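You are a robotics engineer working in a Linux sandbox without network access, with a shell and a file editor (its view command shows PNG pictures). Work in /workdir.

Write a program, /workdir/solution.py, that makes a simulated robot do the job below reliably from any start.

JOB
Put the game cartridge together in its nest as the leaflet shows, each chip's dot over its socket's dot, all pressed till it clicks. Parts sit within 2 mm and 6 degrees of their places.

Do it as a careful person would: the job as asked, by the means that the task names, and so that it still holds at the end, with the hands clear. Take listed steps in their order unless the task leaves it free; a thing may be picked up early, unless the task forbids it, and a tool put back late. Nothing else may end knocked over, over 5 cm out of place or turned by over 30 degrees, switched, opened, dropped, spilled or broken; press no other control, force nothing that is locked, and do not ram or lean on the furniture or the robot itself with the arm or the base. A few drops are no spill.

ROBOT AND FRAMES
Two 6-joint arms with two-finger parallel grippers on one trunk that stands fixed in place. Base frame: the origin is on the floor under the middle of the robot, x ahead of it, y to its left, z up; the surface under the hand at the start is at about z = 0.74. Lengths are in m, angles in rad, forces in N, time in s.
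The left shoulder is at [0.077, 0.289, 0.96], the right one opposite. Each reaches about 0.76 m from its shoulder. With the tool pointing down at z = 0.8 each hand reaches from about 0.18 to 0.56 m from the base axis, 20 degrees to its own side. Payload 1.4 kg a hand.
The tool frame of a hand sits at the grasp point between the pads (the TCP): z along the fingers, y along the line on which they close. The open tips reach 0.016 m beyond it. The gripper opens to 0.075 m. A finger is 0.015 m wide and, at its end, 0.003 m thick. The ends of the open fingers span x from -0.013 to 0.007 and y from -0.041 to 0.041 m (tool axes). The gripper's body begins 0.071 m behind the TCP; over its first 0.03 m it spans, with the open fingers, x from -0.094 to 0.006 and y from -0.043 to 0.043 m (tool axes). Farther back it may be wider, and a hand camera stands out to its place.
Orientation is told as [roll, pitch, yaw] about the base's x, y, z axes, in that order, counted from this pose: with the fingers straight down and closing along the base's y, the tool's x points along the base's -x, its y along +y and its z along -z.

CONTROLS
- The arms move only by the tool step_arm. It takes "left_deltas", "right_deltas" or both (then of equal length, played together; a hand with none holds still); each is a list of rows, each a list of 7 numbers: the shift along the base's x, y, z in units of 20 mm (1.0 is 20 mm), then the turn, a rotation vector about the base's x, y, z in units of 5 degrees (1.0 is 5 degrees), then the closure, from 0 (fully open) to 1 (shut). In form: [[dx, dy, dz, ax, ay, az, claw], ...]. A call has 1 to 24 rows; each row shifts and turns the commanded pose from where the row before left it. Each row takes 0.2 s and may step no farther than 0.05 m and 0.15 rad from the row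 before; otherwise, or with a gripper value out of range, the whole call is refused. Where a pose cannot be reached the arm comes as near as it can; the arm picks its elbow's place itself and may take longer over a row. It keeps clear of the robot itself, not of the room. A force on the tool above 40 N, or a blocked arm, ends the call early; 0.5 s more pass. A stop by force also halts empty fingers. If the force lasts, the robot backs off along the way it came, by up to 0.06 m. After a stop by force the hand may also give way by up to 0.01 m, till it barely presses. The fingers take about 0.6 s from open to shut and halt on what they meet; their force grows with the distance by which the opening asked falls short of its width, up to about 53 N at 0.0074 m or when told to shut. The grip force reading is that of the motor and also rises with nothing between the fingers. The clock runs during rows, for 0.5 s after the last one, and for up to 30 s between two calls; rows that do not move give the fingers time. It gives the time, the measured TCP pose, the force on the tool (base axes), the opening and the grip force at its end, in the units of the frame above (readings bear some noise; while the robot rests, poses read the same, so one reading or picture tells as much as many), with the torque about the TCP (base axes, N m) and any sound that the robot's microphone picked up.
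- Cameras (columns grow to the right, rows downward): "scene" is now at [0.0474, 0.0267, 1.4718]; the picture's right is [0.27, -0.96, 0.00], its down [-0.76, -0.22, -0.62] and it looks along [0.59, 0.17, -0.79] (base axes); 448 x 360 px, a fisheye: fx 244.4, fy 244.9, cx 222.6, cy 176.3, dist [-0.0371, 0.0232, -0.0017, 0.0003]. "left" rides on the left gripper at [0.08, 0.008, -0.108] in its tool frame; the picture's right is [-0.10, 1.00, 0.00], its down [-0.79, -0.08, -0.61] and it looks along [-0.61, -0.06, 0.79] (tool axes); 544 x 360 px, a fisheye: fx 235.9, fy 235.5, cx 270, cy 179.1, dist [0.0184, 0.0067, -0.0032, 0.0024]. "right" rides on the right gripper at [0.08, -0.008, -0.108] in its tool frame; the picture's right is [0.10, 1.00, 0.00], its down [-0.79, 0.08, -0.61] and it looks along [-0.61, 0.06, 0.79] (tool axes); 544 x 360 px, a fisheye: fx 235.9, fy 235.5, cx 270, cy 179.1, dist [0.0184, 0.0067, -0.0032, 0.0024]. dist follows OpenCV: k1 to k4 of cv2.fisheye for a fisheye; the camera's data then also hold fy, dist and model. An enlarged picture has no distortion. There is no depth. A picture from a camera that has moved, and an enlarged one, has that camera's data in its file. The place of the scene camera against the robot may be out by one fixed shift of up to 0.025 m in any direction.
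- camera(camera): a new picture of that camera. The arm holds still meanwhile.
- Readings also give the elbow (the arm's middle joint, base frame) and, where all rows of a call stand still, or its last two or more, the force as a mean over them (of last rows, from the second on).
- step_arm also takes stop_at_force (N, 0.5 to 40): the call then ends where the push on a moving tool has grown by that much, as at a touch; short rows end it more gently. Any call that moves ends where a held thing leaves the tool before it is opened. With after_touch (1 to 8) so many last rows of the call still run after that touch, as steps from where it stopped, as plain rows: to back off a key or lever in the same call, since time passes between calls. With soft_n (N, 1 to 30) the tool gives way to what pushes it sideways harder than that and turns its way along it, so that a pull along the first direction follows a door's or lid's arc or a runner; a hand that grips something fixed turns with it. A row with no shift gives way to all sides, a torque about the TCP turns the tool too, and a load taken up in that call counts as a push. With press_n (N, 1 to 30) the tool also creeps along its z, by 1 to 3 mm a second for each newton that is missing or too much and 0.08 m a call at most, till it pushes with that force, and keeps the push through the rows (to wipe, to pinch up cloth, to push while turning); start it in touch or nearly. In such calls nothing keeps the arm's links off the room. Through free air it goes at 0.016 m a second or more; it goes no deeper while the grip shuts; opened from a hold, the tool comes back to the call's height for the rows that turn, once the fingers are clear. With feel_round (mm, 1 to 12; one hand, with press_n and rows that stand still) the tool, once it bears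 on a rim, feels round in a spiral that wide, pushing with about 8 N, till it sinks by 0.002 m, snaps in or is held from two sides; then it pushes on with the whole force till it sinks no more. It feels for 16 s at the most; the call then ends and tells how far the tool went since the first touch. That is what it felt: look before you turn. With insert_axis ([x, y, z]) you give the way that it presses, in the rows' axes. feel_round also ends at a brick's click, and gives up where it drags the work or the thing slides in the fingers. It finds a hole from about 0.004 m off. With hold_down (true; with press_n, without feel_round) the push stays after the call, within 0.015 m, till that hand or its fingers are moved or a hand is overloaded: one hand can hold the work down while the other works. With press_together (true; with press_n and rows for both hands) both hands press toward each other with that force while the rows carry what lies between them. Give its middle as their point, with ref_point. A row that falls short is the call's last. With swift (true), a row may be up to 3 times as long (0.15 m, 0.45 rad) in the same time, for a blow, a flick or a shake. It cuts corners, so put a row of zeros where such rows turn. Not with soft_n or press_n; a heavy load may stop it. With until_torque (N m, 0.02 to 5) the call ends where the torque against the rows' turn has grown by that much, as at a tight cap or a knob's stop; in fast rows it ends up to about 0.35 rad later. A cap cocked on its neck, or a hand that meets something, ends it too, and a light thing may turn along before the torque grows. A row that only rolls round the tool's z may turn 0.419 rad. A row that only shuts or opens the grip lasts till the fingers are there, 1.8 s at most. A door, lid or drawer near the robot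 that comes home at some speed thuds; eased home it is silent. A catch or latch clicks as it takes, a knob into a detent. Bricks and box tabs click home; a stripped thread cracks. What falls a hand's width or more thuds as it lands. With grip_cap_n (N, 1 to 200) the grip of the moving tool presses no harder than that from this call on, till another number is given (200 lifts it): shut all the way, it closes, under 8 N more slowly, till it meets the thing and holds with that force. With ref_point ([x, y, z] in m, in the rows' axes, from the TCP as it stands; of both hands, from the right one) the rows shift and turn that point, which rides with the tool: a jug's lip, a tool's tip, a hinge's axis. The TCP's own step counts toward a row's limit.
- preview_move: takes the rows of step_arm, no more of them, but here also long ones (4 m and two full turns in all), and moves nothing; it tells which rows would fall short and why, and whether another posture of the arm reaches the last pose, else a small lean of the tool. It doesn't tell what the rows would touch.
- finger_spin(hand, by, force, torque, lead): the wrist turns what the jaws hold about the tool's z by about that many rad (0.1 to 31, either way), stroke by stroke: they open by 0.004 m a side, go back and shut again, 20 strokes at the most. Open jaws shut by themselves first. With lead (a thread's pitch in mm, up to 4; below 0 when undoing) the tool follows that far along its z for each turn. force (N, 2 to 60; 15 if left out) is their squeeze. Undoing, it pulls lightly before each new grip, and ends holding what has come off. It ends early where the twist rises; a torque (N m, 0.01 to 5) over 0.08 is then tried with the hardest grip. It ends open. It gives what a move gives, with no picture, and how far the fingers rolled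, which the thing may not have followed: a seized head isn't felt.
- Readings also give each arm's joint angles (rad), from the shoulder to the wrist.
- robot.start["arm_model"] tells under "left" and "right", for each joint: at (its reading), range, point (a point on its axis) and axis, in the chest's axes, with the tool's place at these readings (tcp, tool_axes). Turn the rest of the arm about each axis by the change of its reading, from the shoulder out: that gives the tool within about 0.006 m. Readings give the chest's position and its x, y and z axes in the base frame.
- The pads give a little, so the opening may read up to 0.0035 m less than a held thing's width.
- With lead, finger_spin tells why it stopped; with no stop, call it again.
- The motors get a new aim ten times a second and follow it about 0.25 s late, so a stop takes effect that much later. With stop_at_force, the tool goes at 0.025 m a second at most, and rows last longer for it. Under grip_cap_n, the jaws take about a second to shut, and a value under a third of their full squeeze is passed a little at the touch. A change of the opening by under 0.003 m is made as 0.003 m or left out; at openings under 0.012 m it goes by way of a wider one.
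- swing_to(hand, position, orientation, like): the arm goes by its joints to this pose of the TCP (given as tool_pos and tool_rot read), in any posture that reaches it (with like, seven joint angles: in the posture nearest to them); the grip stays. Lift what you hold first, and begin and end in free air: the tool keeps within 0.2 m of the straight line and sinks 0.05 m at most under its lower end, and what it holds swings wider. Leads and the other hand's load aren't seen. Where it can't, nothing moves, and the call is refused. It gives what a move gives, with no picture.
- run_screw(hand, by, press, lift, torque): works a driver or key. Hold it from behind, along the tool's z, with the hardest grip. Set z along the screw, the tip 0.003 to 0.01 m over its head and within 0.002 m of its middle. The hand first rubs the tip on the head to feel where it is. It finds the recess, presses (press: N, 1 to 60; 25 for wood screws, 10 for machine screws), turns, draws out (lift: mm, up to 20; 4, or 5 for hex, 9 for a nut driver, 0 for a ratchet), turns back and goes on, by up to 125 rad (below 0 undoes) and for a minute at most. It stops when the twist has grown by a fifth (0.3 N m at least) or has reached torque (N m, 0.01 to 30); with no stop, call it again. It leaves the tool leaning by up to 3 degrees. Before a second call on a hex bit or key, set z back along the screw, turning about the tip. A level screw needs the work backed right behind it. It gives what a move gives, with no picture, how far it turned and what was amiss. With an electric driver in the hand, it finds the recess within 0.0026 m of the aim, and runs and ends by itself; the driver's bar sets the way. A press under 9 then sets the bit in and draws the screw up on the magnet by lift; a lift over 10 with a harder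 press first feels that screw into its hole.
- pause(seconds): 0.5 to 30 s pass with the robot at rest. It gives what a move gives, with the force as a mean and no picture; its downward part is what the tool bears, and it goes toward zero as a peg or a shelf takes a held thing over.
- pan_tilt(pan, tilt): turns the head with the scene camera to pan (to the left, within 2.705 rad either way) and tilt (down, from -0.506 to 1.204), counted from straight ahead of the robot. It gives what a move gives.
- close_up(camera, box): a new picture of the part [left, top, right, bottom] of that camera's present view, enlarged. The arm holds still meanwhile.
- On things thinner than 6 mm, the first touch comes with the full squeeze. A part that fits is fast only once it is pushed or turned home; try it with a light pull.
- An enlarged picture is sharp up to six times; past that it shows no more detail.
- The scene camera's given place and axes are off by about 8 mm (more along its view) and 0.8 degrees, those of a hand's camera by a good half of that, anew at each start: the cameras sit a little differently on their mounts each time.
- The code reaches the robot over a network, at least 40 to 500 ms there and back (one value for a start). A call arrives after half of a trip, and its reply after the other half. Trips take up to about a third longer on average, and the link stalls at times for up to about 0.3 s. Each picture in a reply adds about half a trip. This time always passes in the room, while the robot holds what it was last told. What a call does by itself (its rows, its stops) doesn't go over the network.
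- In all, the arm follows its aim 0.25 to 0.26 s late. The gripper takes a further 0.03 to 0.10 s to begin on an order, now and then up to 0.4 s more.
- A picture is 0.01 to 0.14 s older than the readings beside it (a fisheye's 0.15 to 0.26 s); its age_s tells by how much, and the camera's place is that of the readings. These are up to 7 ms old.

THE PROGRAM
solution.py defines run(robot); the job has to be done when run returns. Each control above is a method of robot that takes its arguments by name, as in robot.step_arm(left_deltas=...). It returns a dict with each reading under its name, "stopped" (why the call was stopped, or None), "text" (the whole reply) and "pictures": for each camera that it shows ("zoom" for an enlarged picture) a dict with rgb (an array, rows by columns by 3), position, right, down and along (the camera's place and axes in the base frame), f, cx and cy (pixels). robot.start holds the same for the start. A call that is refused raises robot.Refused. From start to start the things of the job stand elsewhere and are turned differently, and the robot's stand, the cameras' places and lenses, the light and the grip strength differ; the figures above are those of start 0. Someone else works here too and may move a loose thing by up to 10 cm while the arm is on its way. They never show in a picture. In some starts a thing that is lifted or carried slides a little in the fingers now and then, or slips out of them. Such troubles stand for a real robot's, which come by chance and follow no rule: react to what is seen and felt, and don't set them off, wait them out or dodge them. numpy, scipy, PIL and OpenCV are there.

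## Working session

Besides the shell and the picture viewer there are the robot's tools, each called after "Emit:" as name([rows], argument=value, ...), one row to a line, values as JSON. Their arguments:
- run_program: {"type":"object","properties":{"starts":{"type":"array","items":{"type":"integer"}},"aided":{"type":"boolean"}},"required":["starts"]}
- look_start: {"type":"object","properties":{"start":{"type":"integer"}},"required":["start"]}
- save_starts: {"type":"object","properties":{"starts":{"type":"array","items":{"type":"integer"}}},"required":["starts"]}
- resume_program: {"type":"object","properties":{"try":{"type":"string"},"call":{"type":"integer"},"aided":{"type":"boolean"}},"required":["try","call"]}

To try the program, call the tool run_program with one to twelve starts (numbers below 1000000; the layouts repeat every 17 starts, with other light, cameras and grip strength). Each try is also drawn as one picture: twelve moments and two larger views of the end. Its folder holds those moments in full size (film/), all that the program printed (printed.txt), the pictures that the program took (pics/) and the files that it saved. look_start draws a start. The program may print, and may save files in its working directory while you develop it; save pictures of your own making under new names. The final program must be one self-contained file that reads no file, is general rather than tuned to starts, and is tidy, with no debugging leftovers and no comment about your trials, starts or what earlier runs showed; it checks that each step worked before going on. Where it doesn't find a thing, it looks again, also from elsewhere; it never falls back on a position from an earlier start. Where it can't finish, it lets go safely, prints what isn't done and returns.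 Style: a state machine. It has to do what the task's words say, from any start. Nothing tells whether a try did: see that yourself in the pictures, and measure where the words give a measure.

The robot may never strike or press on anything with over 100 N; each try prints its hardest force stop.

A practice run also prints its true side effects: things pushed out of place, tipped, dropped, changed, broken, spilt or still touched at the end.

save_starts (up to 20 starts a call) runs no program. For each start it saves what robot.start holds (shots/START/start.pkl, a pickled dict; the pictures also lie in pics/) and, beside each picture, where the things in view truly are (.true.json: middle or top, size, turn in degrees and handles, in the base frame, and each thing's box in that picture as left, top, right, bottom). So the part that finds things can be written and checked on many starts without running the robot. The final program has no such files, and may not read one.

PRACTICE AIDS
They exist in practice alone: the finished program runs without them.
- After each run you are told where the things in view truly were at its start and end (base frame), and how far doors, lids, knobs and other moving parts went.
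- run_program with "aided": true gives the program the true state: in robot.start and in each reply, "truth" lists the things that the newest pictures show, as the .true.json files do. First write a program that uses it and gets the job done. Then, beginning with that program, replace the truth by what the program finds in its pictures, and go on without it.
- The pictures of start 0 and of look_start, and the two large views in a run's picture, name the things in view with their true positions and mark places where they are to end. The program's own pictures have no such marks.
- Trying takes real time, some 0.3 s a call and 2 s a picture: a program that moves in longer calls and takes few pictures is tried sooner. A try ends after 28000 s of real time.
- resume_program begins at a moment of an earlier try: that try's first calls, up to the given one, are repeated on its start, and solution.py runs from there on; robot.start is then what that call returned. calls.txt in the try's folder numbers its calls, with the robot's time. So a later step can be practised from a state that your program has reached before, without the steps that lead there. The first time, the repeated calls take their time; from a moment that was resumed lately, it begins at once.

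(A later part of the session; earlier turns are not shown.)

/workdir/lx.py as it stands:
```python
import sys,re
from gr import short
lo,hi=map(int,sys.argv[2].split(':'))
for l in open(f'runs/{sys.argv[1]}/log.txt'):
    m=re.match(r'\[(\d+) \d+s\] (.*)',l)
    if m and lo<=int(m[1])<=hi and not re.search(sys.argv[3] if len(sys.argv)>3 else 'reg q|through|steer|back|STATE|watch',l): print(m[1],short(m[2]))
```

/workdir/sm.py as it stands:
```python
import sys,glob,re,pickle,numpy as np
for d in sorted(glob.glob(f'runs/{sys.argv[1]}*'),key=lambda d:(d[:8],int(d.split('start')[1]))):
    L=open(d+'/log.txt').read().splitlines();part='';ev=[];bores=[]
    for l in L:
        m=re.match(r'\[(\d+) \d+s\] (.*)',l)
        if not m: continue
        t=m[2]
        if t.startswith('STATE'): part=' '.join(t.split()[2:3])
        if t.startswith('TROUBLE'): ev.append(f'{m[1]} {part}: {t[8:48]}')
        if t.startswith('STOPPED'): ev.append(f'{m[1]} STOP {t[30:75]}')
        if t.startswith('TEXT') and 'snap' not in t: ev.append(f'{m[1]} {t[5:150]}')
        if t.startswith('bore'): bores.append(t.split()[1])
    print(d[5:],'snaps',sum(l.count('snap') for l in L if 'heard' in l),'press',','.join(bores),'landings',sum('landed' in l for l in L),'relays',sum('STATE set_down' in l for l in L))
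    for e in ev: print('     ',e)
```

Emit:
run_program(starts=[63,66,67,68,69,70,71,72,73,74,75,78])

```text
start 63: the program ran to its end; ended at 461 s after 391 calls; force stops 0; side effects: none; picture: runs/043_start63/film.png
truly, at the start (base frame, m): cartridge board middle [0.395, 0.1, 0.763], turned 90.0 degrees; game chip middle [0.41, -0.165, 0.762], turned -90.0 degrees; save chip middle [0.34, -0.165, 0.762], turned 90.0 degrees; lock chip middle [0.27, -0.165, 0.762], turned 0.0 degrees; coin cell middle [0.375, -0.23, 0.759], turned -90.0 degrees; tin shield middle [0.305, -0.23, 0.759], turned -90.0 degrees; cartridge front shell middle [0.233, 0.071, 0.754], turned -148.0 degrees; teal job tray middle [0.325, -0.04, 0.767], turned -90.0 degrees; cartridge back shell middle [0.36, -0.04, 0.76], turned -90.0 degrees; leaflet middle [0.58, -0.04, 0.873], turned -90.0 degrees
truly, at the end (base frame, m): cartridge board middle [0.359, -0.04, 0.763], turned -90.0 degrees; game chip middle [0.373, -0.032, 0.766], turned -90.0 degrees; save chip middle [0.346, -0.027, 0.766], turned -90.0 degrees; lock chip middle [0.346, -0.052, 0.766], turned -90.0 degrees; coin cell middle [0.372, -0.068, 0.764], turned -30.0 degrees; tin shield middle [0.345, -0.071, 0.764], turned 90.0 degrees; cartridge front shell middle [0.359, -0.04, 0.768], turned -90.0 degrees; white parts box inner wall middle [0.272, -0.75, 0.741], turned to 0.0 degrees (shut 90.0, open 0.0); cartridge back shell middle [0.359, -0.04, 0.76], turned -90.0 degrees; teal job tray middle [0.324, -0.04, 0.767], turned -90.0 degrees; white parts box wall top middle [0.272, -0.775, 0.741], turned to -0.0 degrees (shut 90.0, open 0.0)
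truly, parts that move: white parts box inner wall turns from 90 (shut) to 0 (open) degrees: 0 at the start, 0 to 0 on the way, 0 at the end; white parts box wall top turns from 90 (shut) to 0 (open) degrees: -0 at the start, -0 to -0 on the way, -0 at the end; white parts box front wall turns from 90 (shut) to 0 (open) degrees: -0 at the start, -0 to -0 on the way, -0 at the end
The cartridge is together.

start 66: the program ran to its end; ended at 644 s after 535 calls; force stops 0; side effects: none; picture: runs/043_start66/film.png
truly, at the start (base frame, m): cartridge board middle [0.445, 0.2, 0.763], turned 90.0 degrees; game chip middle [0.46, -0.065, 0.762], turned -90.0 degrees; save chip middle [0.39, -0.065, 0.762], turned 90.0 degrees; lock chip middle [0.32, -0.065, 0.762], turned 0.0 degrees; coin cell middle [0.425, -0.13, 0.759], turned -90.0 degrees; tin shield middle [0.355, -0.13, 0.759], turned -90.0 degrees; cartridge front shell middle [0.415, 0.293, 0.753], turned 175.0 degrees; cartridge back shell middle [0.41, 0.06, 0.76], turned -90.0 degrees; teal job tray middle [0.375, 0.06, 0.767], turned -90.0 degrees; leaflet middle [0.63, 0.06, 0.873], turned -90.0 degrees; white parts box inner wall middle [0.322, -0.65, 0.741], turned to 0.0 degrees (shut 90.0, open 0.0); white parts box wall top middle [0.322, -0.675, 0.741], turned to -0.0 degrees (shut 90.0, open 0.0); white parts box front wall middle [0.322, -0.701, 0.741], turned to -0.0 degrees (shut 90.0, open 0.0); white parts box right front ear middle [0.213, -0.699, 0.741], turned to -0.0 degrees (shut 90.0, open 0.0); white parts box left front ear middle [0.431, -0.699, 0.741], turned to -0.0 degrees (shut 90.0, open 0.0)
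truly, at the end (base frame, m): cartridge board middle [0.41, 0.06, 0.763], turned -90.0 degrees; game chip middle [0.424, 0.068, 0.766], turned -91.0 degrees; save chip middle [0.397, 0.073, 0.766], turned -90.0 degrees; lock chip middle [0.397, 0.049, 0.766], turned -90.0 degrees; coin cell middle [0.423, 0.032, 0.764], turned -21.0 degrees; tin shield middle [0.396, 0.03, 0.764], turned -89.0 degrees; cartridge front shell middle [0.41, 0.06, 0.768], turned -90.0 degrees; white parts box inner wall middle [0.322, -0.65, 0.741], turned to 0.0 degrees (shut 90.0, open 0.0); white parts box wall top middle [0.322, -0.675, 0.741], turned to -0.0 degrees (shut 90.0, open 0.0); white parts box right front ear middle [0.213, -0.699, 0.741], turned to -0.0 degrees (shut 90.0, open 0.0); white parts box front wall middle [0.322, -0.701, 0.741], turned to -0.0 degrees (shut 90.0, open 0.0); white parts box left front ear middle [0.431, -0.699, 0.741], turned to -0.0 degrees (shut 90.0, open 0.0); teal job tray middle [0.375, 0.06, 0.767], turned -90.0 degrees; cartridge back shell middle [0.41, 0.06, 0.76], turned -90.0 degrees
truly, parts that move: white parts box inner wall turns from 90 (shut) to 0 (open) degrees: 0 at the start, 0 to 0 on the way, 0 at the end; white parts box wall top turns from 90 (shut) to 0 (open) degrees: -0 at the start, -0 to -0 on the way, -0 at the end; white parts box front wall turns from 90 (shut) to 0 (open) degrees: -0 at the start, -0 to -0 on the way, -0 at the end; white parts box right front ear turns from 90 (shut) to 0 (open) degrees: -0 at the start, -0 to -0 on the way, -0 at the end; white parts box left front ear turns from 90 (shut) to 0 (open) degrees: -0 at the start, -0 to -0 on the way, -0 at the end
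The cartridge is together.

start 67: the program ran to its end; ended at 629 s after 430 calls; force stops 0; side effects: none; picture: runs/043_start67/film.png
truly, at the start (base frame, m): cartridge board middle [0.495, 0.15, 0.763], turned 90.0 degrees; game chip middle [0.51, -0.115, 0.762], turned -90.0 degrees; save chip middle [0.44, -0.115, 0.762], turned 90.0 degrees; lock chip middle [0.37, -0.115, 0.762], turned 0.0 degrees; coin cell middle [0.475, -0.18, 0.759], turned -90.0 degrees; tin shield middle [0.405, -0.18, 0.759], turned -90.0 degrees; cartridge front shell middle [0.327, -0.014, 0.754], turned -81.0 degrees; teal job tray middle [0.425, 0.01, 0.767], turned -90.0 degrees; cartridge back shell middle [0.46, 0.01, 0.76], turned -90.0 degrees; white parts box inner wall middle [0.372, -0.7, 0.741], turned to 0.0 degrees (shut 90.0, open 0.0); white parts box right front ear middle [0.263, -0.749, 0.741], turned to -0.0 degrees (shut 90.0, open 0.0); white parts box wall top middle [0.372, -0.725, 0.741], turned to -0.0 degrees (shut 90.0, open 0.0); white parts box front wall middle [0.372, -0.751, 0.741], turned to -0.0 degrees (shut 90.0, open 0.0); leaflet middle [0.68, 0.01, 0.873], turned -90.0 degrees; white parts box left front ear middle [0.481, -0.749, 0.741], turned to -0.0 degrees (shut 90.0, open 0.0)
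truly, at the end (base frame, m): cartridge board middle [0.46, 0.01, 0.763], turned -90.0 degrees; lock chip middle [0.447, -0.001, 0.766], turned -90.0 degrees; tin shield middle [0.446, -0.02, 0.764], turned 90.0 degrees; cartridge front shell middle [0.46, 0.01, 0.768], turned -90.0 degrees; white parts box inner wall middle [0.372, -0.7, 0.741], turned to 0.0 degrees (shut 90.0, open 0.0); white parts box wall top middle [0.372, -0.725, 0.741], turned to -0.0 degrees (shut 90.0, open 0.0); white parts box right front ear middle [0.263, -0.749, 0.741], turned to -0.0 degrees (shut 90.0, open 0.0); white parts box front wall middle [0.372, -0.751, 0.741], turned to -0.0 degrees (shut 90.0, open 0.0)
truly, parts that move: white parts box inner wall turns from 90 (shut) to 0 (open) degrees: 0 at the start, 0 to 0 on the way, 0 at the end; white parts box right front ear turns from 90 (shut) to 0 (open) degrees: -0 at the start, -0 to -0 on the way, -0 at the end; white parts box wall top turns from 90 (shut) to 0 (open) degrees: -0 at the start, -0 to -0 on the way, -0 at the end; white parts box front wall turns from 90 (shut) to 0 (open) degrees: -0 at the start, -0 to -0 on the way, -0 at the end; white parts box left front ear turns from 90 (shut) to 0 (open) degrees: -0 at the start, -0 to -0 on the way, -0 at the end
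The cartridge is together.

start 68: the program ran to its end; ended at 513 s after 392 calls; force stops 0; side effects: none; picture: runs/043_start68/film.png
truly, at the start (base frame, m): cartridge board middle [0.395, 0.15, 0.763], turned 90.0 degrees; game chip middle [0.41, -0.115, 0.762], turned -90.0 degrees; save chip middle [0.34, -0.115, 0.762], turned 90.0 degrees; lock chip middle [0.27, -0.115, 0.762], turned 0.0 degrees; coin cell middle [0.375, -0.18, 0.759], turned -90.0 degrees; tin shield middle [0.305, -0.18, 0.759], turned -90.0 degrees; cartridge front shell middle [0.231, 0.008, 0.754], turned 46.0 degrees; cartridge back shell middle [0.36, 0.01, 0.76], turned -90.0 degrees; teal job tray middle [0.325, 0.01, 0.767], turned -90.0 degrees; leaflet middle [0.58, 0.01, 0.873], turned -90.0 degrees
truly, at the end (base frame, m): cartridge board middle [0.36, 0.01, 0.763], turned -90.0 degrees; game chip middle [0.373, 0.018, 0.766], turned -90.0 degrees; save chip middle [0.346, 0.023, 0.766], turned -89.0 degrees; lock chip middle [0.347, -0.001, 0.766], turned -90.0 degrees; coin cell middle [0.373, -0.018, 0.764], turned -89.0 degrees; tin shield middle [0.346, -0.02, 0.764], turned -90.0 degrees; cartridge front shell middle [0.359, 0.01, 0.768], turned -90.0 degrees; white parts box inner wall middle [0.272, -0.7, 0.741], turned to 0.0 degrees (shut 90.0, open 0.0); white parts box wall top middle [0.272, -0.725, 0.741], turned to -0.0 degrees (shut 90.0, open 0.0); white parts box front wall middle [0.272, -0.751, 0.741], turned to -0.0 degrees (shut 90.0, open 0.0); white parts box right front ear middle [0.163, -0.748, 0.741], turned to -0.0 degrees (shut 90.0, open 0.0); white parts box left front ear middle [0.381, -0.748,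 0.741], turned to -0.0 degrees (shut 90.0, open 0.0)
truly, parts that move: white parts box inner wall turns from 90 (shut) to 0 (open) degrees: 0 at the start, 0 to 0 on the way, 0 at the end; white parts box wall top turns from 90 (shut) to 0 (open) degrees: -0 at the start, -0 to -0 on the way, -0 at the end; white parts box front wall turns from 90 (shut) to 0 (open) degrees: -0 at the start, -0 to -0 on the way, -0 at the end; white parts box left front ear turns from 90 (shut) to 0 (open) degrees: -0 at the start, -0 to -0 on the way, -0 at the end; white parts box right front ear turns from 90 (shut) to 0 (open) degrees: -0 at the start, -0 to -0 on the way, -0 at the end
The cartridge is together.

start 69: the program ran to its end; ended at 421 s after 369 calls; force stops 0; side effects: none; picture: runs/043_start69/film.png
truly, at the start (base frame, m): cartridge board middle [0.395, 0.25, 0.763], turned 90.0 degrees; game chip middle [0.41, -0.015, 0.762], turned -90.0 degrees; save chip middle [0.34, -0.015, 0.762], turned 90.0 degrees; lock chip middle [0.27, -0.015, 0.762], turned 0.0 degrees; coin cell middle [0.375, -0.08, 0.759], turned -90.0 degrees; tin shield middle [0.305, -0.08, 0.759], turned -90.0 degrees; cartridge front shell middle [0.254, 0.125, 0.754], turned -32.0 degrees; cartridge back shell middle [0.36, 0.11, 0.76], turned -90.0 degrees; teal job tray middle [0.325, 0.11, 0.767], turned -90.0 degrees; white parts box inner wall middle [0.272, -0.6, 0.741], turned to 0.0 degrees (shut 90.0, open 0.0); leaflet middle [0.58, 0.11, 0.873], turned -90.0 degrees; white parts box wall top middle [0.272, -0.625, 0.741], turned to -0.0 degrees (shut 90.0, open 0.0); white parts box front wall middle [0.272, -0.651, 0.741], turned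 to -0.0 degrees (shut 90.0, open 0.0); white parts box left front ear middle [0.381, -0.649, 0.741], turned to -0.0 degrees (shut 90.0, open 0.0); white parts box right front ear middle [0.163, -0.649, 0.741], turned to -0.0 degrees (shut 90.0, open 0.0); white parts box middle [0.272, -0.75, 0.741], turned -180.0 degrees
truly, at the end (base frame, m): cartridge board middle [0.36, 0.11, 0.763], turned -90.0 degrees; game chip middle [0.373, 0.118, 0.766], turned -91.0 degrees; save chip middle [0.346, 0.123, 0.766], turned -90.0 degrees; lock chip middle [0.347, 0.099, 0.766], turned -89.0 degrees; coin cell middle [0.373, 0.082, 0.764], turned -133.0 degrees; tin shield middle [0.346, 0.08, 0.764], turned -90.0 degrees; cartridge front shell middle [0.36, 0.11, 0.768], turned -90.0 degrees; white parts box inner wall middle [0.272, -0.6, 0.741], turned to 0.0 degrees (shut 90.0, open 0.0); white parts box wall top middle [0.272, -0.625, 0.741], turned to -0.0 degrees (shut 90.0, open 0.0); white parts box front wall middle [0.272, -0.651, 0.741], turned to -0.0 degrees (shut 90.0, open 0.0); white parts box right front ear middle [0.163, -0.649, 0.741], turned to -0.0 degrees (shut 90.0, open 0.0); white parts box left front ear middle [0.381, -0.649, 0.741], turned to -0.0 degrees (shut 90.0, open 0.0); teal job tray middle [0.325, 0.11, 0.767], turned -90.0 degrees; cartridge back shell middle [0.36, 0.11, 0.76], turned -90.0 degrees; white parts box middle [0.272, -0.75, 0.741], turned -180.0 degrees; white parts box right side middle [0.163, -0.75, 0.741], turned to 0.0 degrees (shut 90.0, open 0.0)
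truly, parts that move: white parts box inner wall turns from 90 (shut) to 0 (open) degrees: 0 at the start, 0 to 0 on the way, 0 at the end; white parts box wall top turns from 90 (shut) to 0 (open) degrees: -0 at the start, -0 to -0 on the way, -0 at the end; white parts box front wall turns from 90 (shut) to 0 (open) degrees: -0 at the start, -0 to -0 on the way, -0 at the end; white parts box left front ear turns from 90 (shut) to 0 (open) degrees: -0 at the start, -0 to -0 on the way, -0 at the end; white parts box right front ear turns from 90 (shut) to 0 (open) degrees: -0 at the start, -0 to -0 on the way, -0 at the end; white parts box left side turns from 90 (shut) to 0 (open) degrees: 0 at the start, 0 to 0 on the way, 0 at the end; white parts box right side turns from 90 (shut) to 0 (open) degrees: 0 at the start, 0 to 0 on the way, 0 at the end
The cartridge is together.

start 70: the program ran to its end; ended at 525 s after 414 calls; force stops 0; side effects: none; picture: runs/043_start70/film.png
truly, at the start (base frame, m): cartridge board middle [0.495, 0.15, 0.763], turned 90.0 degrees; game chip middle [0.51, -0.115, 0.762], turned -90.0 degrees; save chip middle [0.44, -0.115, 0.762], turned 90.0 degrees; lock chip middle [0.37, -0.115, 0.762], turned 0.0 degrees; coin cell middle [0.475, -0.18, 0.759], turned -90.0 degrees; tin shield middle [0.405, -0.18, 0.759], turned -90.0 degrees; cartridge front shell middle [0.315, 0.128, 0.754], turned 26.0 degrees; teal job tray middle [0.425, 0.01, 0.767], turned -90.0 degrees; cartridge back shell middle [0.46, 0.01, 0.76], turned -90.0 degrees; white parts box inner wall middle [0.372, -0.7, 0.741], turned to 0.0 degrees (shut 90.0, open 0.0); white parts box right front ear middle [0.263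, -0.748, 0.741], turned to -0.0 degrees (shut 90.0, open 0.0); white parts box wall top middle [0.372, -0.725, 0.741], turned to -0.0 degrees (shut 90.0, open 0.0); white parts box front wall middle [0.372, -0.751, 0.741], turned to -0.0 degrees (shut 90.0, open 0.0); leaflet middle [0.68, 0.01, 0.873], turned -90.0 degrees; white parts box left front ear middle [0.481, -0.748, 0.741], turned to -0.0 degrees (shut 90.0, open 0.0); white parts box right side middle [0.263, -0.85, 0.741], turned to 0.0 degrees (shut 90.0, open 0.0)
truly, at the end (base frame, m): cartridge board middle [0.46, 0.01, 0.763], turned -90.0 degrees; game chip middle [0.473, 0.018, 0.766], turned -89.0 degrees; save chip middle [0.446, 0.023, 0.766], turned -90.0 degrees; lock chip middle [0.447, -0.001, 0.766], turned -90.0 degrees; coin cell middle [0.473, -0.018, 0.764], turned -13.0 degrees; tin shield middle [0.446, -0.02, 0.764], turned -91.0 degrees; cartridge front shell middle [0.46, 0.011, 0.768], turned -90.0 degrees; white parts box inner wall middle [0.372, -0.7, 0.741], turned to 0.0 degrees (shut 90.0, open 0.0); white parts box wall top middle [0.372, -0.725, 0.741], turned to -0.0 degrees (shut 90.0, open 0.0); white parts box right front ear middle [0.263, -0.748, 0.741], turned to -0.0 degrees (shut 90.0, open 0.0); white parts box front wall middle [0.372, -0.751, 0.741], turned to -0.0 degrees (shut 90.0, open 0.0)
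truly, parts that move: white parts box inner wall turns from 90 (shut) to 0 (open) degrees: 0 at the start, 0 to 0 on the way, 0 at the end; white parts box right front ear turns from 90 (shut) to 0 (open) degrees: -0 at the start, -0 to -0 on the way, -0 at the end; white parts box wall top turns from 90 (shut) to 0 (open) degrees: -0 at the start, -0 to -0 on the way, -0 at the end; white parts box front wall turns from 90 (shut) to 0 (open) degrees: -0 at the start, -0 to -0 on the way, -0 at the end; white parts box left front ear turns from 90 (shut) to 0 (open) degrees: -0 at the start, -0 to -0 on the way, -0 at the end; white parts box right side turns from 90 (shut) to 0 (open) degrees: 0 at the start, 0 to 0 on the way, 0 at the end
The cartridge is together.

start 71: the program ran to its end; ended at 447 s after 415 calls; force stops 0; side effects: none; picture: runs/043_start71/film.png
truly, at the start (base frame, m): cartridge board middle [0.495, 0.1, 0.763], turned 90.0 degrees; game chip middle [0.51, -0.165, 0.762], turned -90.0 degrees; save chip middle [0.44, -0.165, 0.762], turned 90.0 degrees; lock chip middle [0.37, -0.165, 0.762], turned 0.0 degrees; coin cell middle [0.475, -0.23, 0.759], turned -90.0 degrees; tin shield middle [0.405, -0.23, 0.759], turned -90.0 degrees; cartridge front shell middle [0.338, -0.052, 0.754], turned 149.0 degrees; teal job tray middle [0.425, -0.04, 0.767], turned -90.0 degrees; cartridge back shell middle [0.46, -0.04, 0.76], turned -90.0 degrees; leaflet middle [0.68, -0.04, 0.873], turned -90.0 degrees
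truly, at the end (base frame, m): cartridge board middle [0.46, -0.04, 0.763], turned -90.0 degrees; game chip middle [0.473, -0.032, 0.766], turned -90.0 degrees; save chip middle [0.446, -0.027, 0.766], turned -91.0 degrees; lock chip middle [0.447, -0.052, 0.766], turned -89.0 degrees; coin cell middle [0.473, -0.068, 0.764], turned -16.0 degrees; tin shield middle [0.446, -0.071, 0.764], turned -91.0 degrees; cartridge front shell middle [0.46, -0.04, 0.768], turned -90.0 degrees; white parts box inner wall middle [0.372, -0.75, 0.741], turned to 0.0 degrees (shut 90.0, open 0.0); white parts box wall top middle [0.372, -0.775, 0.741], turned to -0.0 degrees (shut 90.0, open 0.0); teal job tray middle [0.425, -0.04, 0.767], turned -90.0 degrees; white parts box right front ear middle [0.263, -0.799, 0.741], turned to -0.0 degrees (shut 90.0, open 0.0)
truly, parts that move: white parts box inner wall turns from 90 (shut) to 0 (open) degrees: 0 at the start, 0 to 0 on the way, 0 at the end; white parts box wall top turns from 90 (shut) to 0 (open) degrees: -0 at the start, -0 to -0 on the way, -0 at the end; white parts box right front ear turns from 90 (shut) to 0 (open) degrees: -0 at the start, -0 to -0 on the way, -0 at the end
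The cartridge is together.

start 72: the program ran to its end; ended at 519 s after 480 calls; force stops 0; side effects: none; picture: runs/043_start72/film.png
truly, at the start (base frame, m): cartridge board middle [0.545, 0.05, 0.763], turned 90.0 degrees; game chip middle [0.56, -0.215, 0.762], turned -90.0 degrees; save chip middle [0.49, -0.215, 0.762], turned 90.0 degrees; lock chip middle [0.42, -0.215, 0.762], turned 0.0 degrees; coin cell middle [0.525, -0.28, 0.759], turned -90.0 degrees; tin shield middle [0.455, -0.28, 0.759], turned -90.0 degrees; cartridge front shell middle [0.381, 0.026, 0.754], turned 138.0 degrees; teal job tray middle [0.475, -0.09, 0.767], turned -90.0 degrees; cartridge back shell middle [0.51, -0.09, 0.76], turned -90.0 degrees
truly, at the end (base frame, m): cartridge board middle [0.509, -0.091, 0.763], turned -90.0 degrees; save chip middle [0.496, -0.078, 0.766], turned -89.0 degrees; lock chip middle [0.496, -0.102, 0.766], turned -89.0 degrees; coin cell middle [0.523, -0.118, 0.764], turned 108.0 degrees; tin shield middle [0.496, -0.121, 0.764], turned -89.0 degrees; cartridge front shell middle [0.509, -0.09, 0.768], turned -90.0 degrees; teal job tray middle [0.475, -0.09, 0.767], turned -90.0 degrees; cartridge back shell middle [0.509, -0.09, 0.76], turned -90.0 degrees
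The cartridge is together.

start 73: the program ran to its end; ended at 651 s after 473 calls; force stops 0; side effects: none; picture: runs/043_start73/film.png
truly, at the start (base frame, m): cartridge board middle [0.545, 0.15, 0.763], turned 90.0 degrees; game chip middle [0.56, -0.115, 0.762], turned -90.0 degrees; save chip middle [0.49, -0.115, 0.762], turned 90.0 degrees; lock chip middle [0.42, -0.115, 0.762], turned 0.0 degrees; coin cell middle [0.525, -0.18, 0.759], turned -90.0 degrees; tin shield middle [0.455, -0.18, 0.759], turned -90.0 degrees; cartridge front shell middle [0.413, 0.221, 0.754], turned -176.0 degrees; white parts box inner wall middle [0.422, -0.7, 0.741], turned to 0.0 degrees (shut 90.0, open 0.0); white parts box right front ear middle [0.313, -0.749, 0.741], turned to -0.0 degrees (shut 90.0, open 0.0); white parts box wall top middle [0.422, -0.725, 0.741], turned to -0.0 degrees (shut 90.0, open 0.0); white parts box front wall middle [0.422, -0.751, 0.741], turned to -0.0 degrees (shut 90.0, open 0.0)
truly, at the end (base frame, m): cartridge board middle [0.51, 0.01, 0.763], turned -90.0 degrees; game chip middle [0.524, 0.018, 0.766], turned -89.0 degrees; save chip middle [0.497, 0.023, 0.766], turned -90.0 degrees; lock chip middle [0.498, -0.002, 0.766], turned -89.0 degrees; coin cell middle [0.524, -0.018, 0.764], turned 59.0 degrees; tin shield middle [0.497, -0.021, 0.764], turned -90.0 degrees; cartridge front shell middle [0.51, 0.01, 0.768], turned -90.0 degrees; white parts box inner wall middle [0.422, -0.7, 0.741], turned to 0.0 degrees (shut 90.0, open 0.0); white parts box right front ear middle [0.313, -0.749, 0.741], turned to -0.0 degrees (shut 90.0, open 0.0); white parts box wall top middle [0.422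, -0.725, 0.741], turned to -0.0 degrees (shut 90.0, open 0.0); white parts box front wall middle [0.422, -0.751, 0.741], turned to -0.0 degrees (shut 90.0, open 0.0)
truly, parts that move: white parts box inner wall turns from 90 (shut) to 0 (open) degrees: 0 at the start, 0 to 0 on the way, 0 at the end; white parts box right front ear turns from 90 (shut) to 0 (open) degrees: -0 at the start, -0 to -0 on the way, -0 at the end; white parts box wall top turns from 90 (shut) to 0 (open) degrees: -0 at the start, -0 to -0 on the way, -0 at the end; white parts box front wall turns from 90 (shut) to 0 (open) degrees: -0 at the start, -0 to -0 on the way, -0 at the end
The cartridge is together.

start 74: the program ran to its end; ended at 664 s after 437 calls; force stops 0; side effects: none; picture: runs/043_start74/film.png
truly, at the start (base frame, m): cartridge board middle [0.445, 0.2, 0.763], turned 90.0 degrees; game chip middle [0.46, -0.065, 0.762], turned -90.0 degrees; save chip middle [0.39, -0.065, 0.762], turned 90.0 degrees; lock chip middle [0.32, -0.065, 0.762], turned 0.0 degrees; coin cell middle [0.425, -0.13, 0.759], turned -90.0 degrees; tin shield middle [0.355, -0.13, 0.759], turned -90.0 degrees; cartridge front shell middle [0.42, 0.293, 0.753], turned 178.0 degrees; teal job tray middle [0.375, 0.06, 0.767], turned -90.0 degrees; cartridge back shell middle [0.41, 0.06, 0.76], turned -90.0 degrees; white parts box inner wall middle [0.322, -0.65, 0.741], turned to 0.0 degrees (shut 90.0, open 0.0); white parts box wall top middle [0.322, -0.675, 0.741], turned to -0.0 degrees (shut 90.0, open 0.0); white parts box front wall middle [0.322, -0.701, 0.741], turned to -0.0 degrees (shut 90.0, open 0.0); white parts box right front ear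 middle [0.213, -0.698, 0.741], turned to -0.0 degrees (shut 90.0, open 0.0); white parts box left front ear middle [0.431, -0.698, 0.741], turned to -0.0 degrees (shut 90.0, open 0.0); leaflet middle [0.63, 0.06, 0.873], turned -90.0 degrees; white parts box middle [0.322, -0.8, 0.741], turned -180.0 degrees
truly, at the end (base frame, m): cartridge board middle [0.41, 0.06, 0.763], turned -90.0 degrees; game chip middle [0.424, 0.068, 0.766], turned -89.0 degrees; save chip middle [0.397, 0.073, 0.766], turned -90.0 degrees; lock chip middle [0.397, 0.048, 0.766], turned -90.0 degrees; coin cell middle [0.423, 0.032, 0.764], turned -25.0 degrees; tin shield middle [0.396, 0.029, 0.764], turned -89.0 degrees; cartridge front shell middle [0.41, 0.06, 0.768], turned -90.0 degrees; white parts box inner wall middle [0.322, -0.65, 0.741], turned to 0.0 degrees (shut 90.0, open 0.0); white parts box wall top middle [0.322, -0.675, 0.741], turned to -0.0 degrees (shut 90.0, open 0.0); white parts box front wall middle [0.322, -0.701, 0.741], turned to -0.0 degrees (shut 90.0, open 0.0); white parts box right front ear middle [0.213, -0.698, 0.741], turned to -0.0 degrees (shut 90.0, open 0.0); white parts box left front ear middle [0.431, -0.698, 0.741], turned to -0.0 degrees (shut 90.0, open 0.0); teal job tray middle [0.375, 0.06, 0.767], turned -90.0 degrees; cartridge back shell middle [0.41, 0.06, 0.76], turned -90.0 degrees
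truly, parts that move: white parts box inner wall turns from 90 (shut) to 0 (open) degrees: 0 at the start, 0 to 0 on the way, 0 at the end; white parts box wall top turns from 90 (shut) to 0 (open) degrees: -0 at the start, -0 to -0 on the way, -0 at the end; white parts box front wall turns from 90 (shut) to 0 (open) degrees: -0 at the start, -0 to -0 on the way, -0 at the end; white parts box right front ear turns from 90 (shut) to 0 (open) degrees: -0 at the start, -0 to -0 on the way, -0 at the end; white parts box left front ear turns from 90 (shut) to 0 (open) degrees: -0 at the start, -0 to -0 on the way, -0 at the end; white parts box right side turns from 90 (shut) to 0 (open) degrees: 0 at the start, 0 to 0 on the way, 0 at the end
The cartridge is together.

start 75: the program ran to its end; ended at 529 s after 397 calls; force stops 0; side effects: none; picture: runs/043_start75/film.png
truly, at the start (base frame, m): cartridge board middle [0.395, 0.2, 0.763], turned 90.0 degrees; game chip middle [0.41, -0.065, 0.762], turned -90.0 degrees; save chip middle [0.34, -0.065, 0.762], turned 90.0 degrees; lock chip middle [0.27, -0.065, 0.762], turned 0.0 degrees; coin cell middle [0.375, -0.13, 0.759], turned -90.0 degrees; tin shield middle [0.305, -0.13, 0.759], turned -90.0 degrees; cartridge front shell middle [0.251, 0.067, 0.754], turned -6.0 degrees; cartridge back shell middle [0.36, 0.06, 0.76], turned -90.0 degrees; teal job tray middle [0.325, 0.06, 0.767], turned -90.0 degrees; leaflet middle [0.58, 0.06, 0.873], turned -90.0 degrees
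truly, at the end (base frame, m): cartridge board middle [0.36, 0.06, 0.763], turned -90.0 degrees; game chip middle [0.373, 0.068, 0.766], turned -90.0 degrees; save chip middle [0.346, 0.073, 0.766], turned -90.0 degrees; lock chip middle [0.347, 0.049, 0.766], turned -91.0 degrees; coin cell middle [0.373, 0.032, 0.764], turned -106.0 degrees; tin shield middle [0.346, 0.03, 0.764], turned -90.0 degrees; cartridge front shell middle [0.36, 0.06, 0.768], turned -90.0 degrees; white parts box inner wall middle [0.272, -0.65, 0.741], turned to 0.0 degrees (shut 90.0, open 0.0); white parts box wall top middle [0.272, -0.675, 0.741], turned to -0.0 degrees (shut 90.0, open 0.0); white parts box front wall middle [0.272, -0.701, 0.741], turned to -0.0 degrees (shut 90.0, open 0.0); white parts box left front ear middle [0.381, -0.699, 0.741], turned to -0.0 degrees (shut 90.0, open 0.0); white parts box right front ear middle [0.163, -0.699, 0.741], turned to -0.0 degrees (shut 90.0, open 0.0); teal job tray middle [0.325, 0.06, 0.767], turned -90.0 degrees; cartridge back shell middle [0.36, 0.06, 0.76], turned -90.0 degrees
truly, parts that move: white parts box inner wall turns from 90 (shut) to 0 (open) degrees: 0 at the start, 0 to 0 on the way, 0 at the end; white parts box wall top turns from 90 (shut) to 0 (open) degrees: -0 at the start, -0 to -0 on the way, -0 at the end; white parts box front wall turns from 90 (shut) to 0 (open) degrees: -0 at the start, -0 to -0 on the way, -0 at the end; white parts box right front ear turns from 90 (shut) to 0 (open) degrees: -0 at the start, -0 to -0 on the way, -0 at the end; white parts box left front ear turns from 90 (shut) to 0 (open) degrees: -0 at the start, -0 to -0 on the way, -0 at the end
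The cartridge is together.

start 78: the program ran to its end; ended at 528 s after 450 calls; force stops 0; side effects: none; picture: runs/043_start78/film.png
truly, at the start (base frame, m): cartridge board middle [0.445, 0.25, 0.763], turned 90.0 degrees; game chip middle [0.46, -0.015, 0.762], turned -90.0 degrees; save chip middle [0.39, -0.015, 0.762], turned 90.0 degrees; lock chip middle [0.32, -0.015, 0.762], turned 0.0 degrees; coin cell middle [0.425, -0.08, 0.759], turned -90.0 degrees; tin shield middle [0.355, -0.08, 0.759], turned -90.0 degrees; cartridge front shell middle [0.309, 0.304, 0.754], turned -36.0 degrees; teal job tray middle [0.375, 0.11, 0.767], turned -90.0 degrees; cartridge back shell middle [0.41, 0.11, 0.76], turned -90.0 degrees; white parts box inner wall middle [0.322, -0.6, 0.741], turned to 0.0 degrees (shut 90.0, open 0.0); white parts box wall top middle [0.322, -0.625, 0.741], turned to -0.0 degrees (shut 90.0, open 0.0); white parts box front wall middle [0.322, -0.651, 0.741], turned to -0.0 degrees (shut 90.0, open 0.0); white parts box right front ear middle [0.213, -0.648, 0.741], turned to -0.0 degrees (shut 90.0, open 0.0); white parts box left front ear middle [0.431, -0.648, 0.741], turned to -0.0 degrees (shut 90.0, open 0.0); leaflet middle [0.63, 0.11, 0.873], turned -90.0 degrees; white parts box middle [0.322, -0.75, 0.741], turned -180.0 degrees
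truly, at the end (base frame, m): cartridge board middle [0.409, 0.111, 0.763], turned -90.0 degrees; game chip middle [0.423, 0.119, 0.766], turned -90.0 degrees; save chip middle [0.396, 0.124, 0.766], turned -90.0 degrees; lock chip middle [0.396, 0.099, 0.766], turned -90.0 degrees; coin cell middle [0.422, 0.083, 0.764], turned 110.0 degrees; tin shield middle [0.395, 0.08, 0.764], turned -90.0 degrees; cartridge front shell middle [0.409, 0.111, 0.768], turned -90.0 degrees; white parts box inner wall middle [0.322, -0.6, 0.741], turned to 0.0 degrees (shut 90.0, open 0.0); white parts box wall top middle [0.322, -0.625, 0.741], turned to -0.0 degrees (shut 90.0, open 0.0); white parts box front wall middle [0.322, -0.651, 0.741], turned to -0.0 degrees (shut 90.0, open 0.0); white parts box right front ear middle [0.213, -0.648, 0.741], turned to -0.0 degrees (shut 90.0, open 0.0); white parts box left front ear middle [0.431, -0.648, 0.741], turned to -0.0 degrees (shut 90.0, open 0.0); teal job tray middle [0.375, 0.11, 0.767], turned -90.0 degrees; cartridge back shell middle [0.409, 0.111, 0.76], turned -90.0 degrees; white parts box middle [0.322, -0.75, 0.741], turned -180.0 degrees; white parts box right side middle [0.213, -0.75, 0.741], turned to 0.0 degrees (shut 90.0, open 0.0)
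truly, parts that move: white parts box inner wall turns from 90 (shut) to 0 (open) degrees: 0 at the start, 0 to 0 on the way, 0 at the end; white parts box wall top turns from 90 (shut) to 0 (open) degrees: -0 at the start, -0 to -0 on the way, -0 at the end; white parts box front wall turns from 90 (shut) to 0 (open) degrees: -0 at the start, -0 to -0 on the way, -0 at the end; white parts box right front ear turns from 90 (shut) to 0 (open) degrees: -0 at the start, -0 to -0 on the way, -0 at the end; white parts box left front ear turns from 90 (shut) to 0 (open) degrees: -0 at the start, -0 to -0 on the way, -0 at the end; white parts box right side turns from 90 (shut) to 0 (open) degrees: 0 at the start, 0 to 0 on the way, 0 at the end
The cartridge is together.
```

```bash
cd /workdir; python3 sm.py 043 | cut -c1-200; grep -h "UNWEDGE\|heard: .*\(thud\|pop\|crack\)" runs/04[23]*/log.txt; python3 - <<'E'
import glob,re,numpy as np
np.set_printoptions(precision=1,suppress=True)
for key,idx in (('eased',1),('closed',2)):
    A=[]
    for f in glob.glob('runs/043*/log.txt'):
        for l in open(f):
            if '] '+key in l:
                v=np.array(re.findall(r'\[([^\]]*)\]',l)[idx].split(),float);A.append(v)
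                if np.linalg.norm(v[:3])>2: print(f[5:-8],l[:110].strip())
    A=np.array(A);print(key,len(A),np.percentile(np.linalg.norm(A[:,:3],axis=1),[50,75,90,95,100]))
E
python3 lu.py 043 | tail -22
```

```text
043_start63 snaps 6 press 22,22,22,22,22,32 landings 6 relays 0
      317 left hand out of reach, approached as far as the arm can: row 3 (row 3: the arm would meet the robot's body; short by 0.005 m and 0.0 rad)
      318 front: the arm did not get there
043_start66 snaps 6 press 22,22,16,22,22,27 landings 6 relays 1
      447 front: the fingers do not get round it
043_start67 snaps 6 press 16,22,16,22,22,27 landings 7 relays 0
      156 STOP t hand): the held thing left the tool; the co
      156 save: the hand did not rise
043_start68 snaps 6 press 22,22,16,22,16,27 landings 7 relays 0
043_start69 snaps 6 press 22,22,22,22,22,27 landings 6 relays 0
043_start70 snaps 6 press 16,22,22,22,16,27 landings 8 relays 0
043_start71 snaps 6 press 22,22,22,22,16,27 landings 6 relays 0
043_start72 snaps 6 press 22,22,22,16,22,22 landings 6 relays 1
      306 coin: it is not in its seat
      389 front: it is not where it was
      406 front: the fingers did not take it well
043_start73 snaps 6 press 22,22,16,16,22,22 landings 7 relays 2
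043_start74 snaps 6 press 16,22,22,16,22,22 landings 6 relays 1
043_start75 snaps 6 press 22,22,22,22,27,22,27 landings 8 relays 0
      136 save: the arm did not get there
043_start78 snaps 6 press 22,22,22,22,27,22,27 landings 7 relays 0
      263 coin: the fingers do not get round it
      308 coin: it is not in its seat
[356 445s] UNWEDGE 3.0
043_start78 [146 171s] eased [ 2.62 -1.52  2.46 -0.38 -0.42  0.08] 3.53
043_start78 [152 176s] eased [ 0.89 -2.43  1.26 -0.33 -0.35 -0.15] 1.88
043_start72 [433 468s] eased [ 0.99  1.9  -0.07  0.38 -0.33  0.07] 1.18
eased 102 [0.4 0.7 1.1 1.5 3.9]
043_start72 [404 441s] closed 57.3 [ 0.34 -0.36  1.59  0.15  0.2  -0.65] [-0.52 -1.15 -3.69 -0.05  0.27 -0.08]
043_start73 [218 304s] closed 29.4 [ 1.46 -0.73  1.09 -0.33 -0.57 -0.09] [ 0.84 -1.45  1.43 -0.1  -0.18  0.09]
closed 91 [0.2 0.4 0.7 0.8 3.9]
043_start66 334 coin r ease [0.9 2.  3.2] [  2.   0. -14.   7.   2.   0.] open [ 0.3 -0.3 -0.1] sink [ 0. 16.  0. -2. -2.  0.] 
043_start71 266 coin r ease [1.5 0.5 1.6] [ -2.   2. -10.   5.   0.   0.] open [ 0.1 -0.2  0. ] sink [ 0.  0.  3. -3.  0.  0.] 
043_start72 192 save r ease [1.1 0.  1.6] [-1.  0. -3.  4. -2.  0.] open [-0.3  0.2  0. ] sink [ 1. 10.  3. -4.  3. -2.] 
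043_start72 304 coin r ease [0.2 0.  0.6] [ 0.  0. -2.  0.  0.  0.] open [ 0.3 -0.2  0.1] sink [ 0. 13.  2.  0.  0.  0.] BAD
043_start73 356 coin r ease [ 0.1 -0.3 -1.6] [ 0.  6. -4.  1.  0.  0.] open [-0.2  0.1  0. ] sink [ 0.  1.  4. -3.  0.  2.] 
043_start78 306 coin l ease [ 0.2 -0.1  0.3] [0. 0. 0. 0. 0. 0.] open [0.  0.1 0. ] sink [ 0. 15.  0. -1.  2.  0.] BAD
72
[[-0.6 -0.8 -1.6 -1.3 -1.1 -2.5]
 [-0.1 -0.4 -0.1 -0.9 -0.7 -0.1]
 [ 0.1 -0.2  0.2 -0.2 -0.2  0. ]
 [ 0.2  0.   0.4  0.   0.   0. ]
 [ 0.4  0.3  0.6  0.1  0.2  0.1]
 [ 1.   0.6  1.1  0.5  0.4  0.4]
 [ 1.5  2.   3.2  2.4  0.7  0.7]]
```

```bash
cd /workdir && python3 ls.py coin 042 043 | cut -c1-210 | head -60; cat ls.py | head -30
```

```text
4373  co r20 p-20 mv 0 .1 -.2 |L 0 .4 4.2 |R .3 -.1 1.4
4378  co l20 p-10 mv .2 0 0 |L -.1 -.3 1.8 |R -1.7 .1 4.1 T |R -.1 -.1 .9
4372  co r20 p-5  mv .5 -.1 .1 |L -.1 .1 2.5 |R -1.6 -.3 4.0 T |R .1 0 1.1
4251  co r20 p-0  mv .1 0 -.2 |L .5 .6 4.8 |L .6 .1 4.3 |L .5 .5 3.8 |L -.8 -.2 3.2 |R -.3 -.2 2.0
4252  co l20 p-0  mv .1 -1.1 -.3 |L -.2 -.6 2.2 |R -.1 -.4 1.7
4254  co r20 p-0  mv -.3 .4 .1 |L -.1 .3 2.6 |R -.4 -.3 2.1
4258  co r20 p-0  mv .4 1.2 .1 |L -.7 0 -.5 |R -.3 .2 1.6
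4264  co r20 p-0  mv .3 .3 -.1 |L .1 .4 3.8 |L 0 0 3.7 |R -1.7 .1 3.9 T |R -.4 0 2.5
4363  co r20 p-0  mv 0 -.3 -.3 |L -.2 .3 2.6 |R -.5 -.3 2.0
4368  co r20 p-0  mv .2 1.2 .4 |L -.3 0 2.5 |R -.4 -.5 1.6
4369  co l20 p-0  mv -.2 -.6 -.4 |L .1 -.4 2.8 |R -.4 -.4 2.5
4371  co r20 p-0  mv 1.1 .8 -.4 |L -.1 -.3 2.7 |R -.6 0 2.0
4375  co r20 p-0  mv .2 -.3 -.5 |L -.2 -.4 2.2 |R -.4 -.3 1.9
4257  co r20 p5   mv 2.1 -.3 0 |L -.5 .3 2.3 |R 0 0 1.0
4366  co r20 p5   mv 0 .1 0 |L 0 0 2.5 |R -.1 .2 1.3
4374  co r20 p5   mv .2 .1 0 |L -.3 -.1 4.0 |R 0 -.2 1.5
4262  co r20 p10  mv 0 -.6 0 |L -1.0 1.1 2.1 |L -.1 -.4 2.2 |R -2.8 -.6 4.2 T |R -.5 -.2 1.6
4253  co r20 p15  mv -.2 -.1 .2 |L -.3 .6 1.0 |R -.1 .3 1.1
4367  co r20 p15  mv .4 -.1 -.3 |L -.3 -.1 1.4 |R 0 0 1.0 |R -.5 .1 1.0
4370  co r20 p15  mv .2 -.2 -.1 |L -.7 -.1 1.3 |R -.1 .2 1.3
4260  co r20 p20  mv .3 -.2 -.1 |L .6 -1.0 6.2 |L -.2 -.4 3.8 |L .7 1.4 1.1 |R -4.7 .7 3.8 T |R -.1 .1 -1.3
4259  co l20 p25  mv 1.9 -.4 .7 |L .4 -.2 1.4 |R -.1 .1 1.0 |R 0 -.2 1.3
4265  co r20 p30  mv .2 0 -.1 |L -.3 .3 1.3 |R 0 -.3 1.4 |R -.2 0 1.3
import sys,glob,re
import numpy as np
rows=[]
for d in sorted(sum((glob.glob(f'runs/{p}*') for p in sys.argv[2:]),[])):
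    part='';cur=None
    for l in open(d+'/log.txt'):
        m=re.match(r'\[(\d+) \d+s\] (.*)',l)
        if not m: continue
        t=m[2];v=[[float(x) for x in b.replace(',',' ').split()] for b in re.findall(r'\[([-\d\s.e,+]+)\]',t)] if '[' in t and 'SLID' not in t and 'STOP' not in t else []
        f=lambda a:' '.join('%.1f'%x for x in a).replace('-0.0','0').replace('0.0','0').replace('0.','.')
        if t.startswith('STATE'): part=t.split()[2];st=t.split()[1]
        if part not in sys.argv[1].split(','): continue
        if t.startswith('route'):
            w=t.split();y0=float(w[3]);y1=float(w[-1]);p=float(w[4]);tag=f'{part[:2]} {w[1][0]}{float(w[2]):.0f} p{p:.0f}'
        def loc(a,y):
            c,s=np.cos(np.radians(y)),np.sin(np.radians(y));return [c*a[0]+s*a[1],-s*a[0]+c*a[1],a[2]]
        if t.startswith('grasp'): cur=[p,f'{d[6:8]+d[14:]:5s} {tag:11s} mv {f(loc(v[1],y0))}'];rows.append(cur)
        if t.startswith(('landed','before')): cur[1]+=' |L '+f(loc(v[0],y1))
        if t.startswith('rest') and 'False' in t and cur: cur[1]+=' |R '+f(loc(v[0],y1))
        if t.startswith('TROUBLE') and cur: cur[1]+=' T'
for r in sorted(rows,key=lambda r:r[0]):
    if '|L' in r[1]: print(r[1])
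```

```bash
cd /workdir && cat rz.py; python3 lx.py 043_start72 285:307 | cut -c1-120; python3 lx.py 043_start78 280:309 | cut -c1-120;  grep -n "def cell_shape" -A8 src/b_shapes.py; grep -n "def board_shape" -A45 src/b_shapes.py
```

```text
"python3 rz.py RUN sol calls partindex [half mm] [cols]: zoomed crops round a part, raw and with overlay"
import sys,pickle,glob,cv2,numpy as np,importlib.util,io,contextlib
run=sys.argv[1];rec=pickle.load(open(f'runs/{run}/rec.pkl','rb'))
spec=importlib.util.spec_from_file_location('sol',sys.argv[2]);S=importlib.util.module_from_spec(spec);spec.loader.exec_module(S)
want=set(eval('np.r_['+sys.argv[3]+']').tolist());K=int(sys.argv[4]);H=float(sys.argv[5]) if len(sys.argv)>5 else 18;ims={};N=int(sys.argv[7]) if len(sys.argv)>7 else 380
FILES=sorted(glob.glob(f'runs/{run}/pics/*_zoom.png'),key=lambda f:int(f.split('/')[-1].split('_')[0]))
class End(BaseException):pass
class Rep:
    start=rec['start'];Refused=RuntimeError;k=0
    def __getattr__(s,m):
        def call(**kw):
            if s.k>=len(rec['log']) or s.k>max(want): raise End
            mm,_,r=rec['log'][s.k];s.k+=1
            if mm!=m: print('diverged',s.k,m,mm,file=sys.stderr);raise End
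            r=dict(r);r['pictures']={c:{**p,'rgb':cv2.imread(FILES.pop(0))[...,::-1].copy()} for c,p in r['pictures'].items()}
            return r
        return call
def hook(b,v):
    p=b.parts[K]
    if S.STATE['n'] in want and p.pose is not None:
        c=v.project(p.top);h=H*v.focal/np.linalg.norm(p.top-v.camera[:3,3]);k=N/(2*h)
        im=cv2.warpAffine(v.rgb,np.array([[k,0,N/2-k*c[0]],[0,k,N/2-k*c[1]]]),(N,N),flags=cv2.INTER_CUBIC)
        im=(255*(im/255)**0.75).astype(np.uint8)[...,::-1].copy()
        for q in (v.project(b.edges_of(v,p.shape,p.pose).points)-c)*k+N/2: cv2.circle(im,(int(q[0]*16),int(q[1]*16)),14,(0,0,255),-1,cv2.LINE_AA,4)
        cv2.putText(im,str(S.STATE['n']),(4,16),0,.5,(255,255,0),1);ims[S.STATE['n']]=im
S.STATE['draw']=hook
if hasattr(S.Hands,'take_best'):
    tb=S.Hands.take_best
    def g(self,*a):
        f=tb(self,*a);hook(self.bench,S.STATE['view']);return f
    S.Hands.take_best=g
try:
    with contextlib.redirect_stdout(io.StringIO()): S.run(Rep())
except End:pass
C=int(sys.argv[6]) if len(sys.argv)>6 else 4;L=list(ims.values());L+=[0*L[0]]*(-len(L)%C)
cv2.imwrite(sys.argv[8] if len(sys.argv)>8 else 'v/a.png',np.vstack([np.hstack(L[i:i+C]) for i in range(0,len(L),C)]))
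285 eased [-.20 .20 .00 -.00 .00 -.00] 1.5
286 closed 18.3 [.46 .80 -.00 3.2 .54 -.46] [-.01 .29 .10 -.03 .07 .11]
287 grasp .72 [.51 .36 -.12 2.7 -.41 -.13] [.26 .40 .12 .49 .95 -.34]
302 landed [.07 .06 2.5 -.00 .20 -1.2] .02 3.7
304 let go 10.3 10
306 rest .80 [-.30 1.6 4 2.6 .89 -4] False
306 TROUBLE it is not in its seat
285 EASE 11.7
286 eased [.48 .30 .10 .03 .11 .21] 1.1
287 closed 18.5 [.15 .85 .35 1.4 -.02 1.3] [.03 -.11 .11 -.03 -.11 -.09]
288 grasp .84 [-.19 -.01 .23 1.1 -.47 -.04] [.06 .17 .03 .16 .38 1.2]
304 landed [-.25 .06 1.8 -.05 .55 -.45] .14 5.4
306 let go 10.1 10
308 rest 1 [.06 1.7 4.1 .01 3.7 .28] False
308 TROUBLE it is not in its seat
161:def cell_shape():
162-    shape = Shape(0.8)
163-    shape.circle(0, 0, 9.7, 3.1)
164-    shape.box(0, 0, 18, 8, 0, 3.1)
165-    shape.box(0, 0, 8, 18, 0, 3.1)
166-    shape.box(0, 0, 13.6, 13.6, 0, 3.1)
167-    return shape
168-
169-
114:def board_shape():
115-    shape = Shape(2.0)
116-    shape.rectangle(0, 0, 50.6, 89.7, 1.6, 0, 2.5)
117-    shape.box(0, 0, 50.6, 89.7, 0, 1.6)
118-    shape.line((-23.5, 38.57, 1.6), (23.5, 38.57, 1.6), 1)
119-    for x, y in PEGS:
120-        shape.circle(x, y, 3.81, 1.6)
121-        shape.circle(x, y, 2.76, 1.6, -1)
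122-    for x, y, width, length in (13.5, 8, 20.09, 42.68), (-13.5, 13, 20.09, 32.54), (-13, -11.5, 22.36, 12.45):
123-        shape.rectangle(x, y, width, length, 6.07, 0, 2)
124-        shape.box(x, y, width, length, 1.6, 6.07)
125-    for side in -1, 1:
126-        shape.rectangle(13.5 + side * 7.62, 8, 1.64, 39.78, 6.07, -1, 0.6)
127-        shape.rectangle(-13.5 + side * 7.62, 13, 1.64, 29.6, 6.07, -1, 0.6)
128-        shape.rectangle(-13, -11.5 + side * 3.81, 19.46, 1.64, 6.07, -1, 0.6)
129-    for x, y in (13.5, 26.73), (-13.5, 26.65), (-21.56, -11.5):
130-        shape.circle(x, y, 1.88, 6.14, 1)
131-    shape.circle(13, -28, 11.62, 2.77)
132-    shape.rectangle(13, -28, 3.19, 12.18, 2.82, 1, 0.5)
133-    for a, b in itertools.product((-1, 1), repeat=2):
134-        shape.box(13 + a * 9, -28 + b * 9, 3.6, 3.6, 1.6, 6.1)
135-    shape.rectangle(-14, -30.5, 15.08, 17.07, 3.76, 0, 1.2)
136-    shape.box(-14, -30.5, 15.08, 17.07, 1.6, 3.76)
137-    shape.rectangle(-14, -30.5, 9.09, 9.09, 5.05, -1)
138-    shape.box(-14, -30.5, 9.09, 9.09, 1.6, 5.05)
139-    return shape
140-
141-
142-CHIP_HEIGHT = 7.3
143-
144-
145-def chip_shape(width, length, pins, pin_reach, dot, label_length=None):
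146-    """A chip standing on its pins, with its dot toward +y."""
147-    shape = Shape(1.2)
148-    shape.rectangle(0, 0, width, length, CHIP_HEIGHT)
149-    shape.box(0, 0, width, length, 3.5, CHIP_HEIGHT)
150-    shape.circle(0, dot, 1.88, CHIP_HEIGHT, 1, least=48)
151-    if label_length:
152-        shape.rectangle(0, -2.5, 11.13, label_length, CHIP_HEIGHT, 1)
153-    shoulder = CHIP_HEIGHT - 1.8
154-    for side, y in itertools.product((-1, 1), (np.arange(pins) - (pins - 1) / 2) * 2.54):
155-        shape.add(np.array([[side * pin_reach, y, shoulder]]), (0, side, 0), 1)
156-        for end in -1, 1:
157-            shape.add(np.array([[side * (pin_reach - 0.4), y + end * 0.775, shoulder]]), (-end, 0, 0), 1)
158-    return shape
159-
```

```bash
cd /workdir && (python3 rz.py 043_start72 sol043.py 287,289,300,302,306 4 22 5 360 v/b.png & python3 rz.py 043_start78 sol043.py 288,290,302,304,308 4 22 5 360 v/c.png; wait); python3 -c "
import cv2,numpy as np
a,b=cv2.imread('v/b.png'),cv2.imread('v/c.png');cv2.imwrite('v/a.png',np.vstack([a,b]))"
```

```text
(no output)
```

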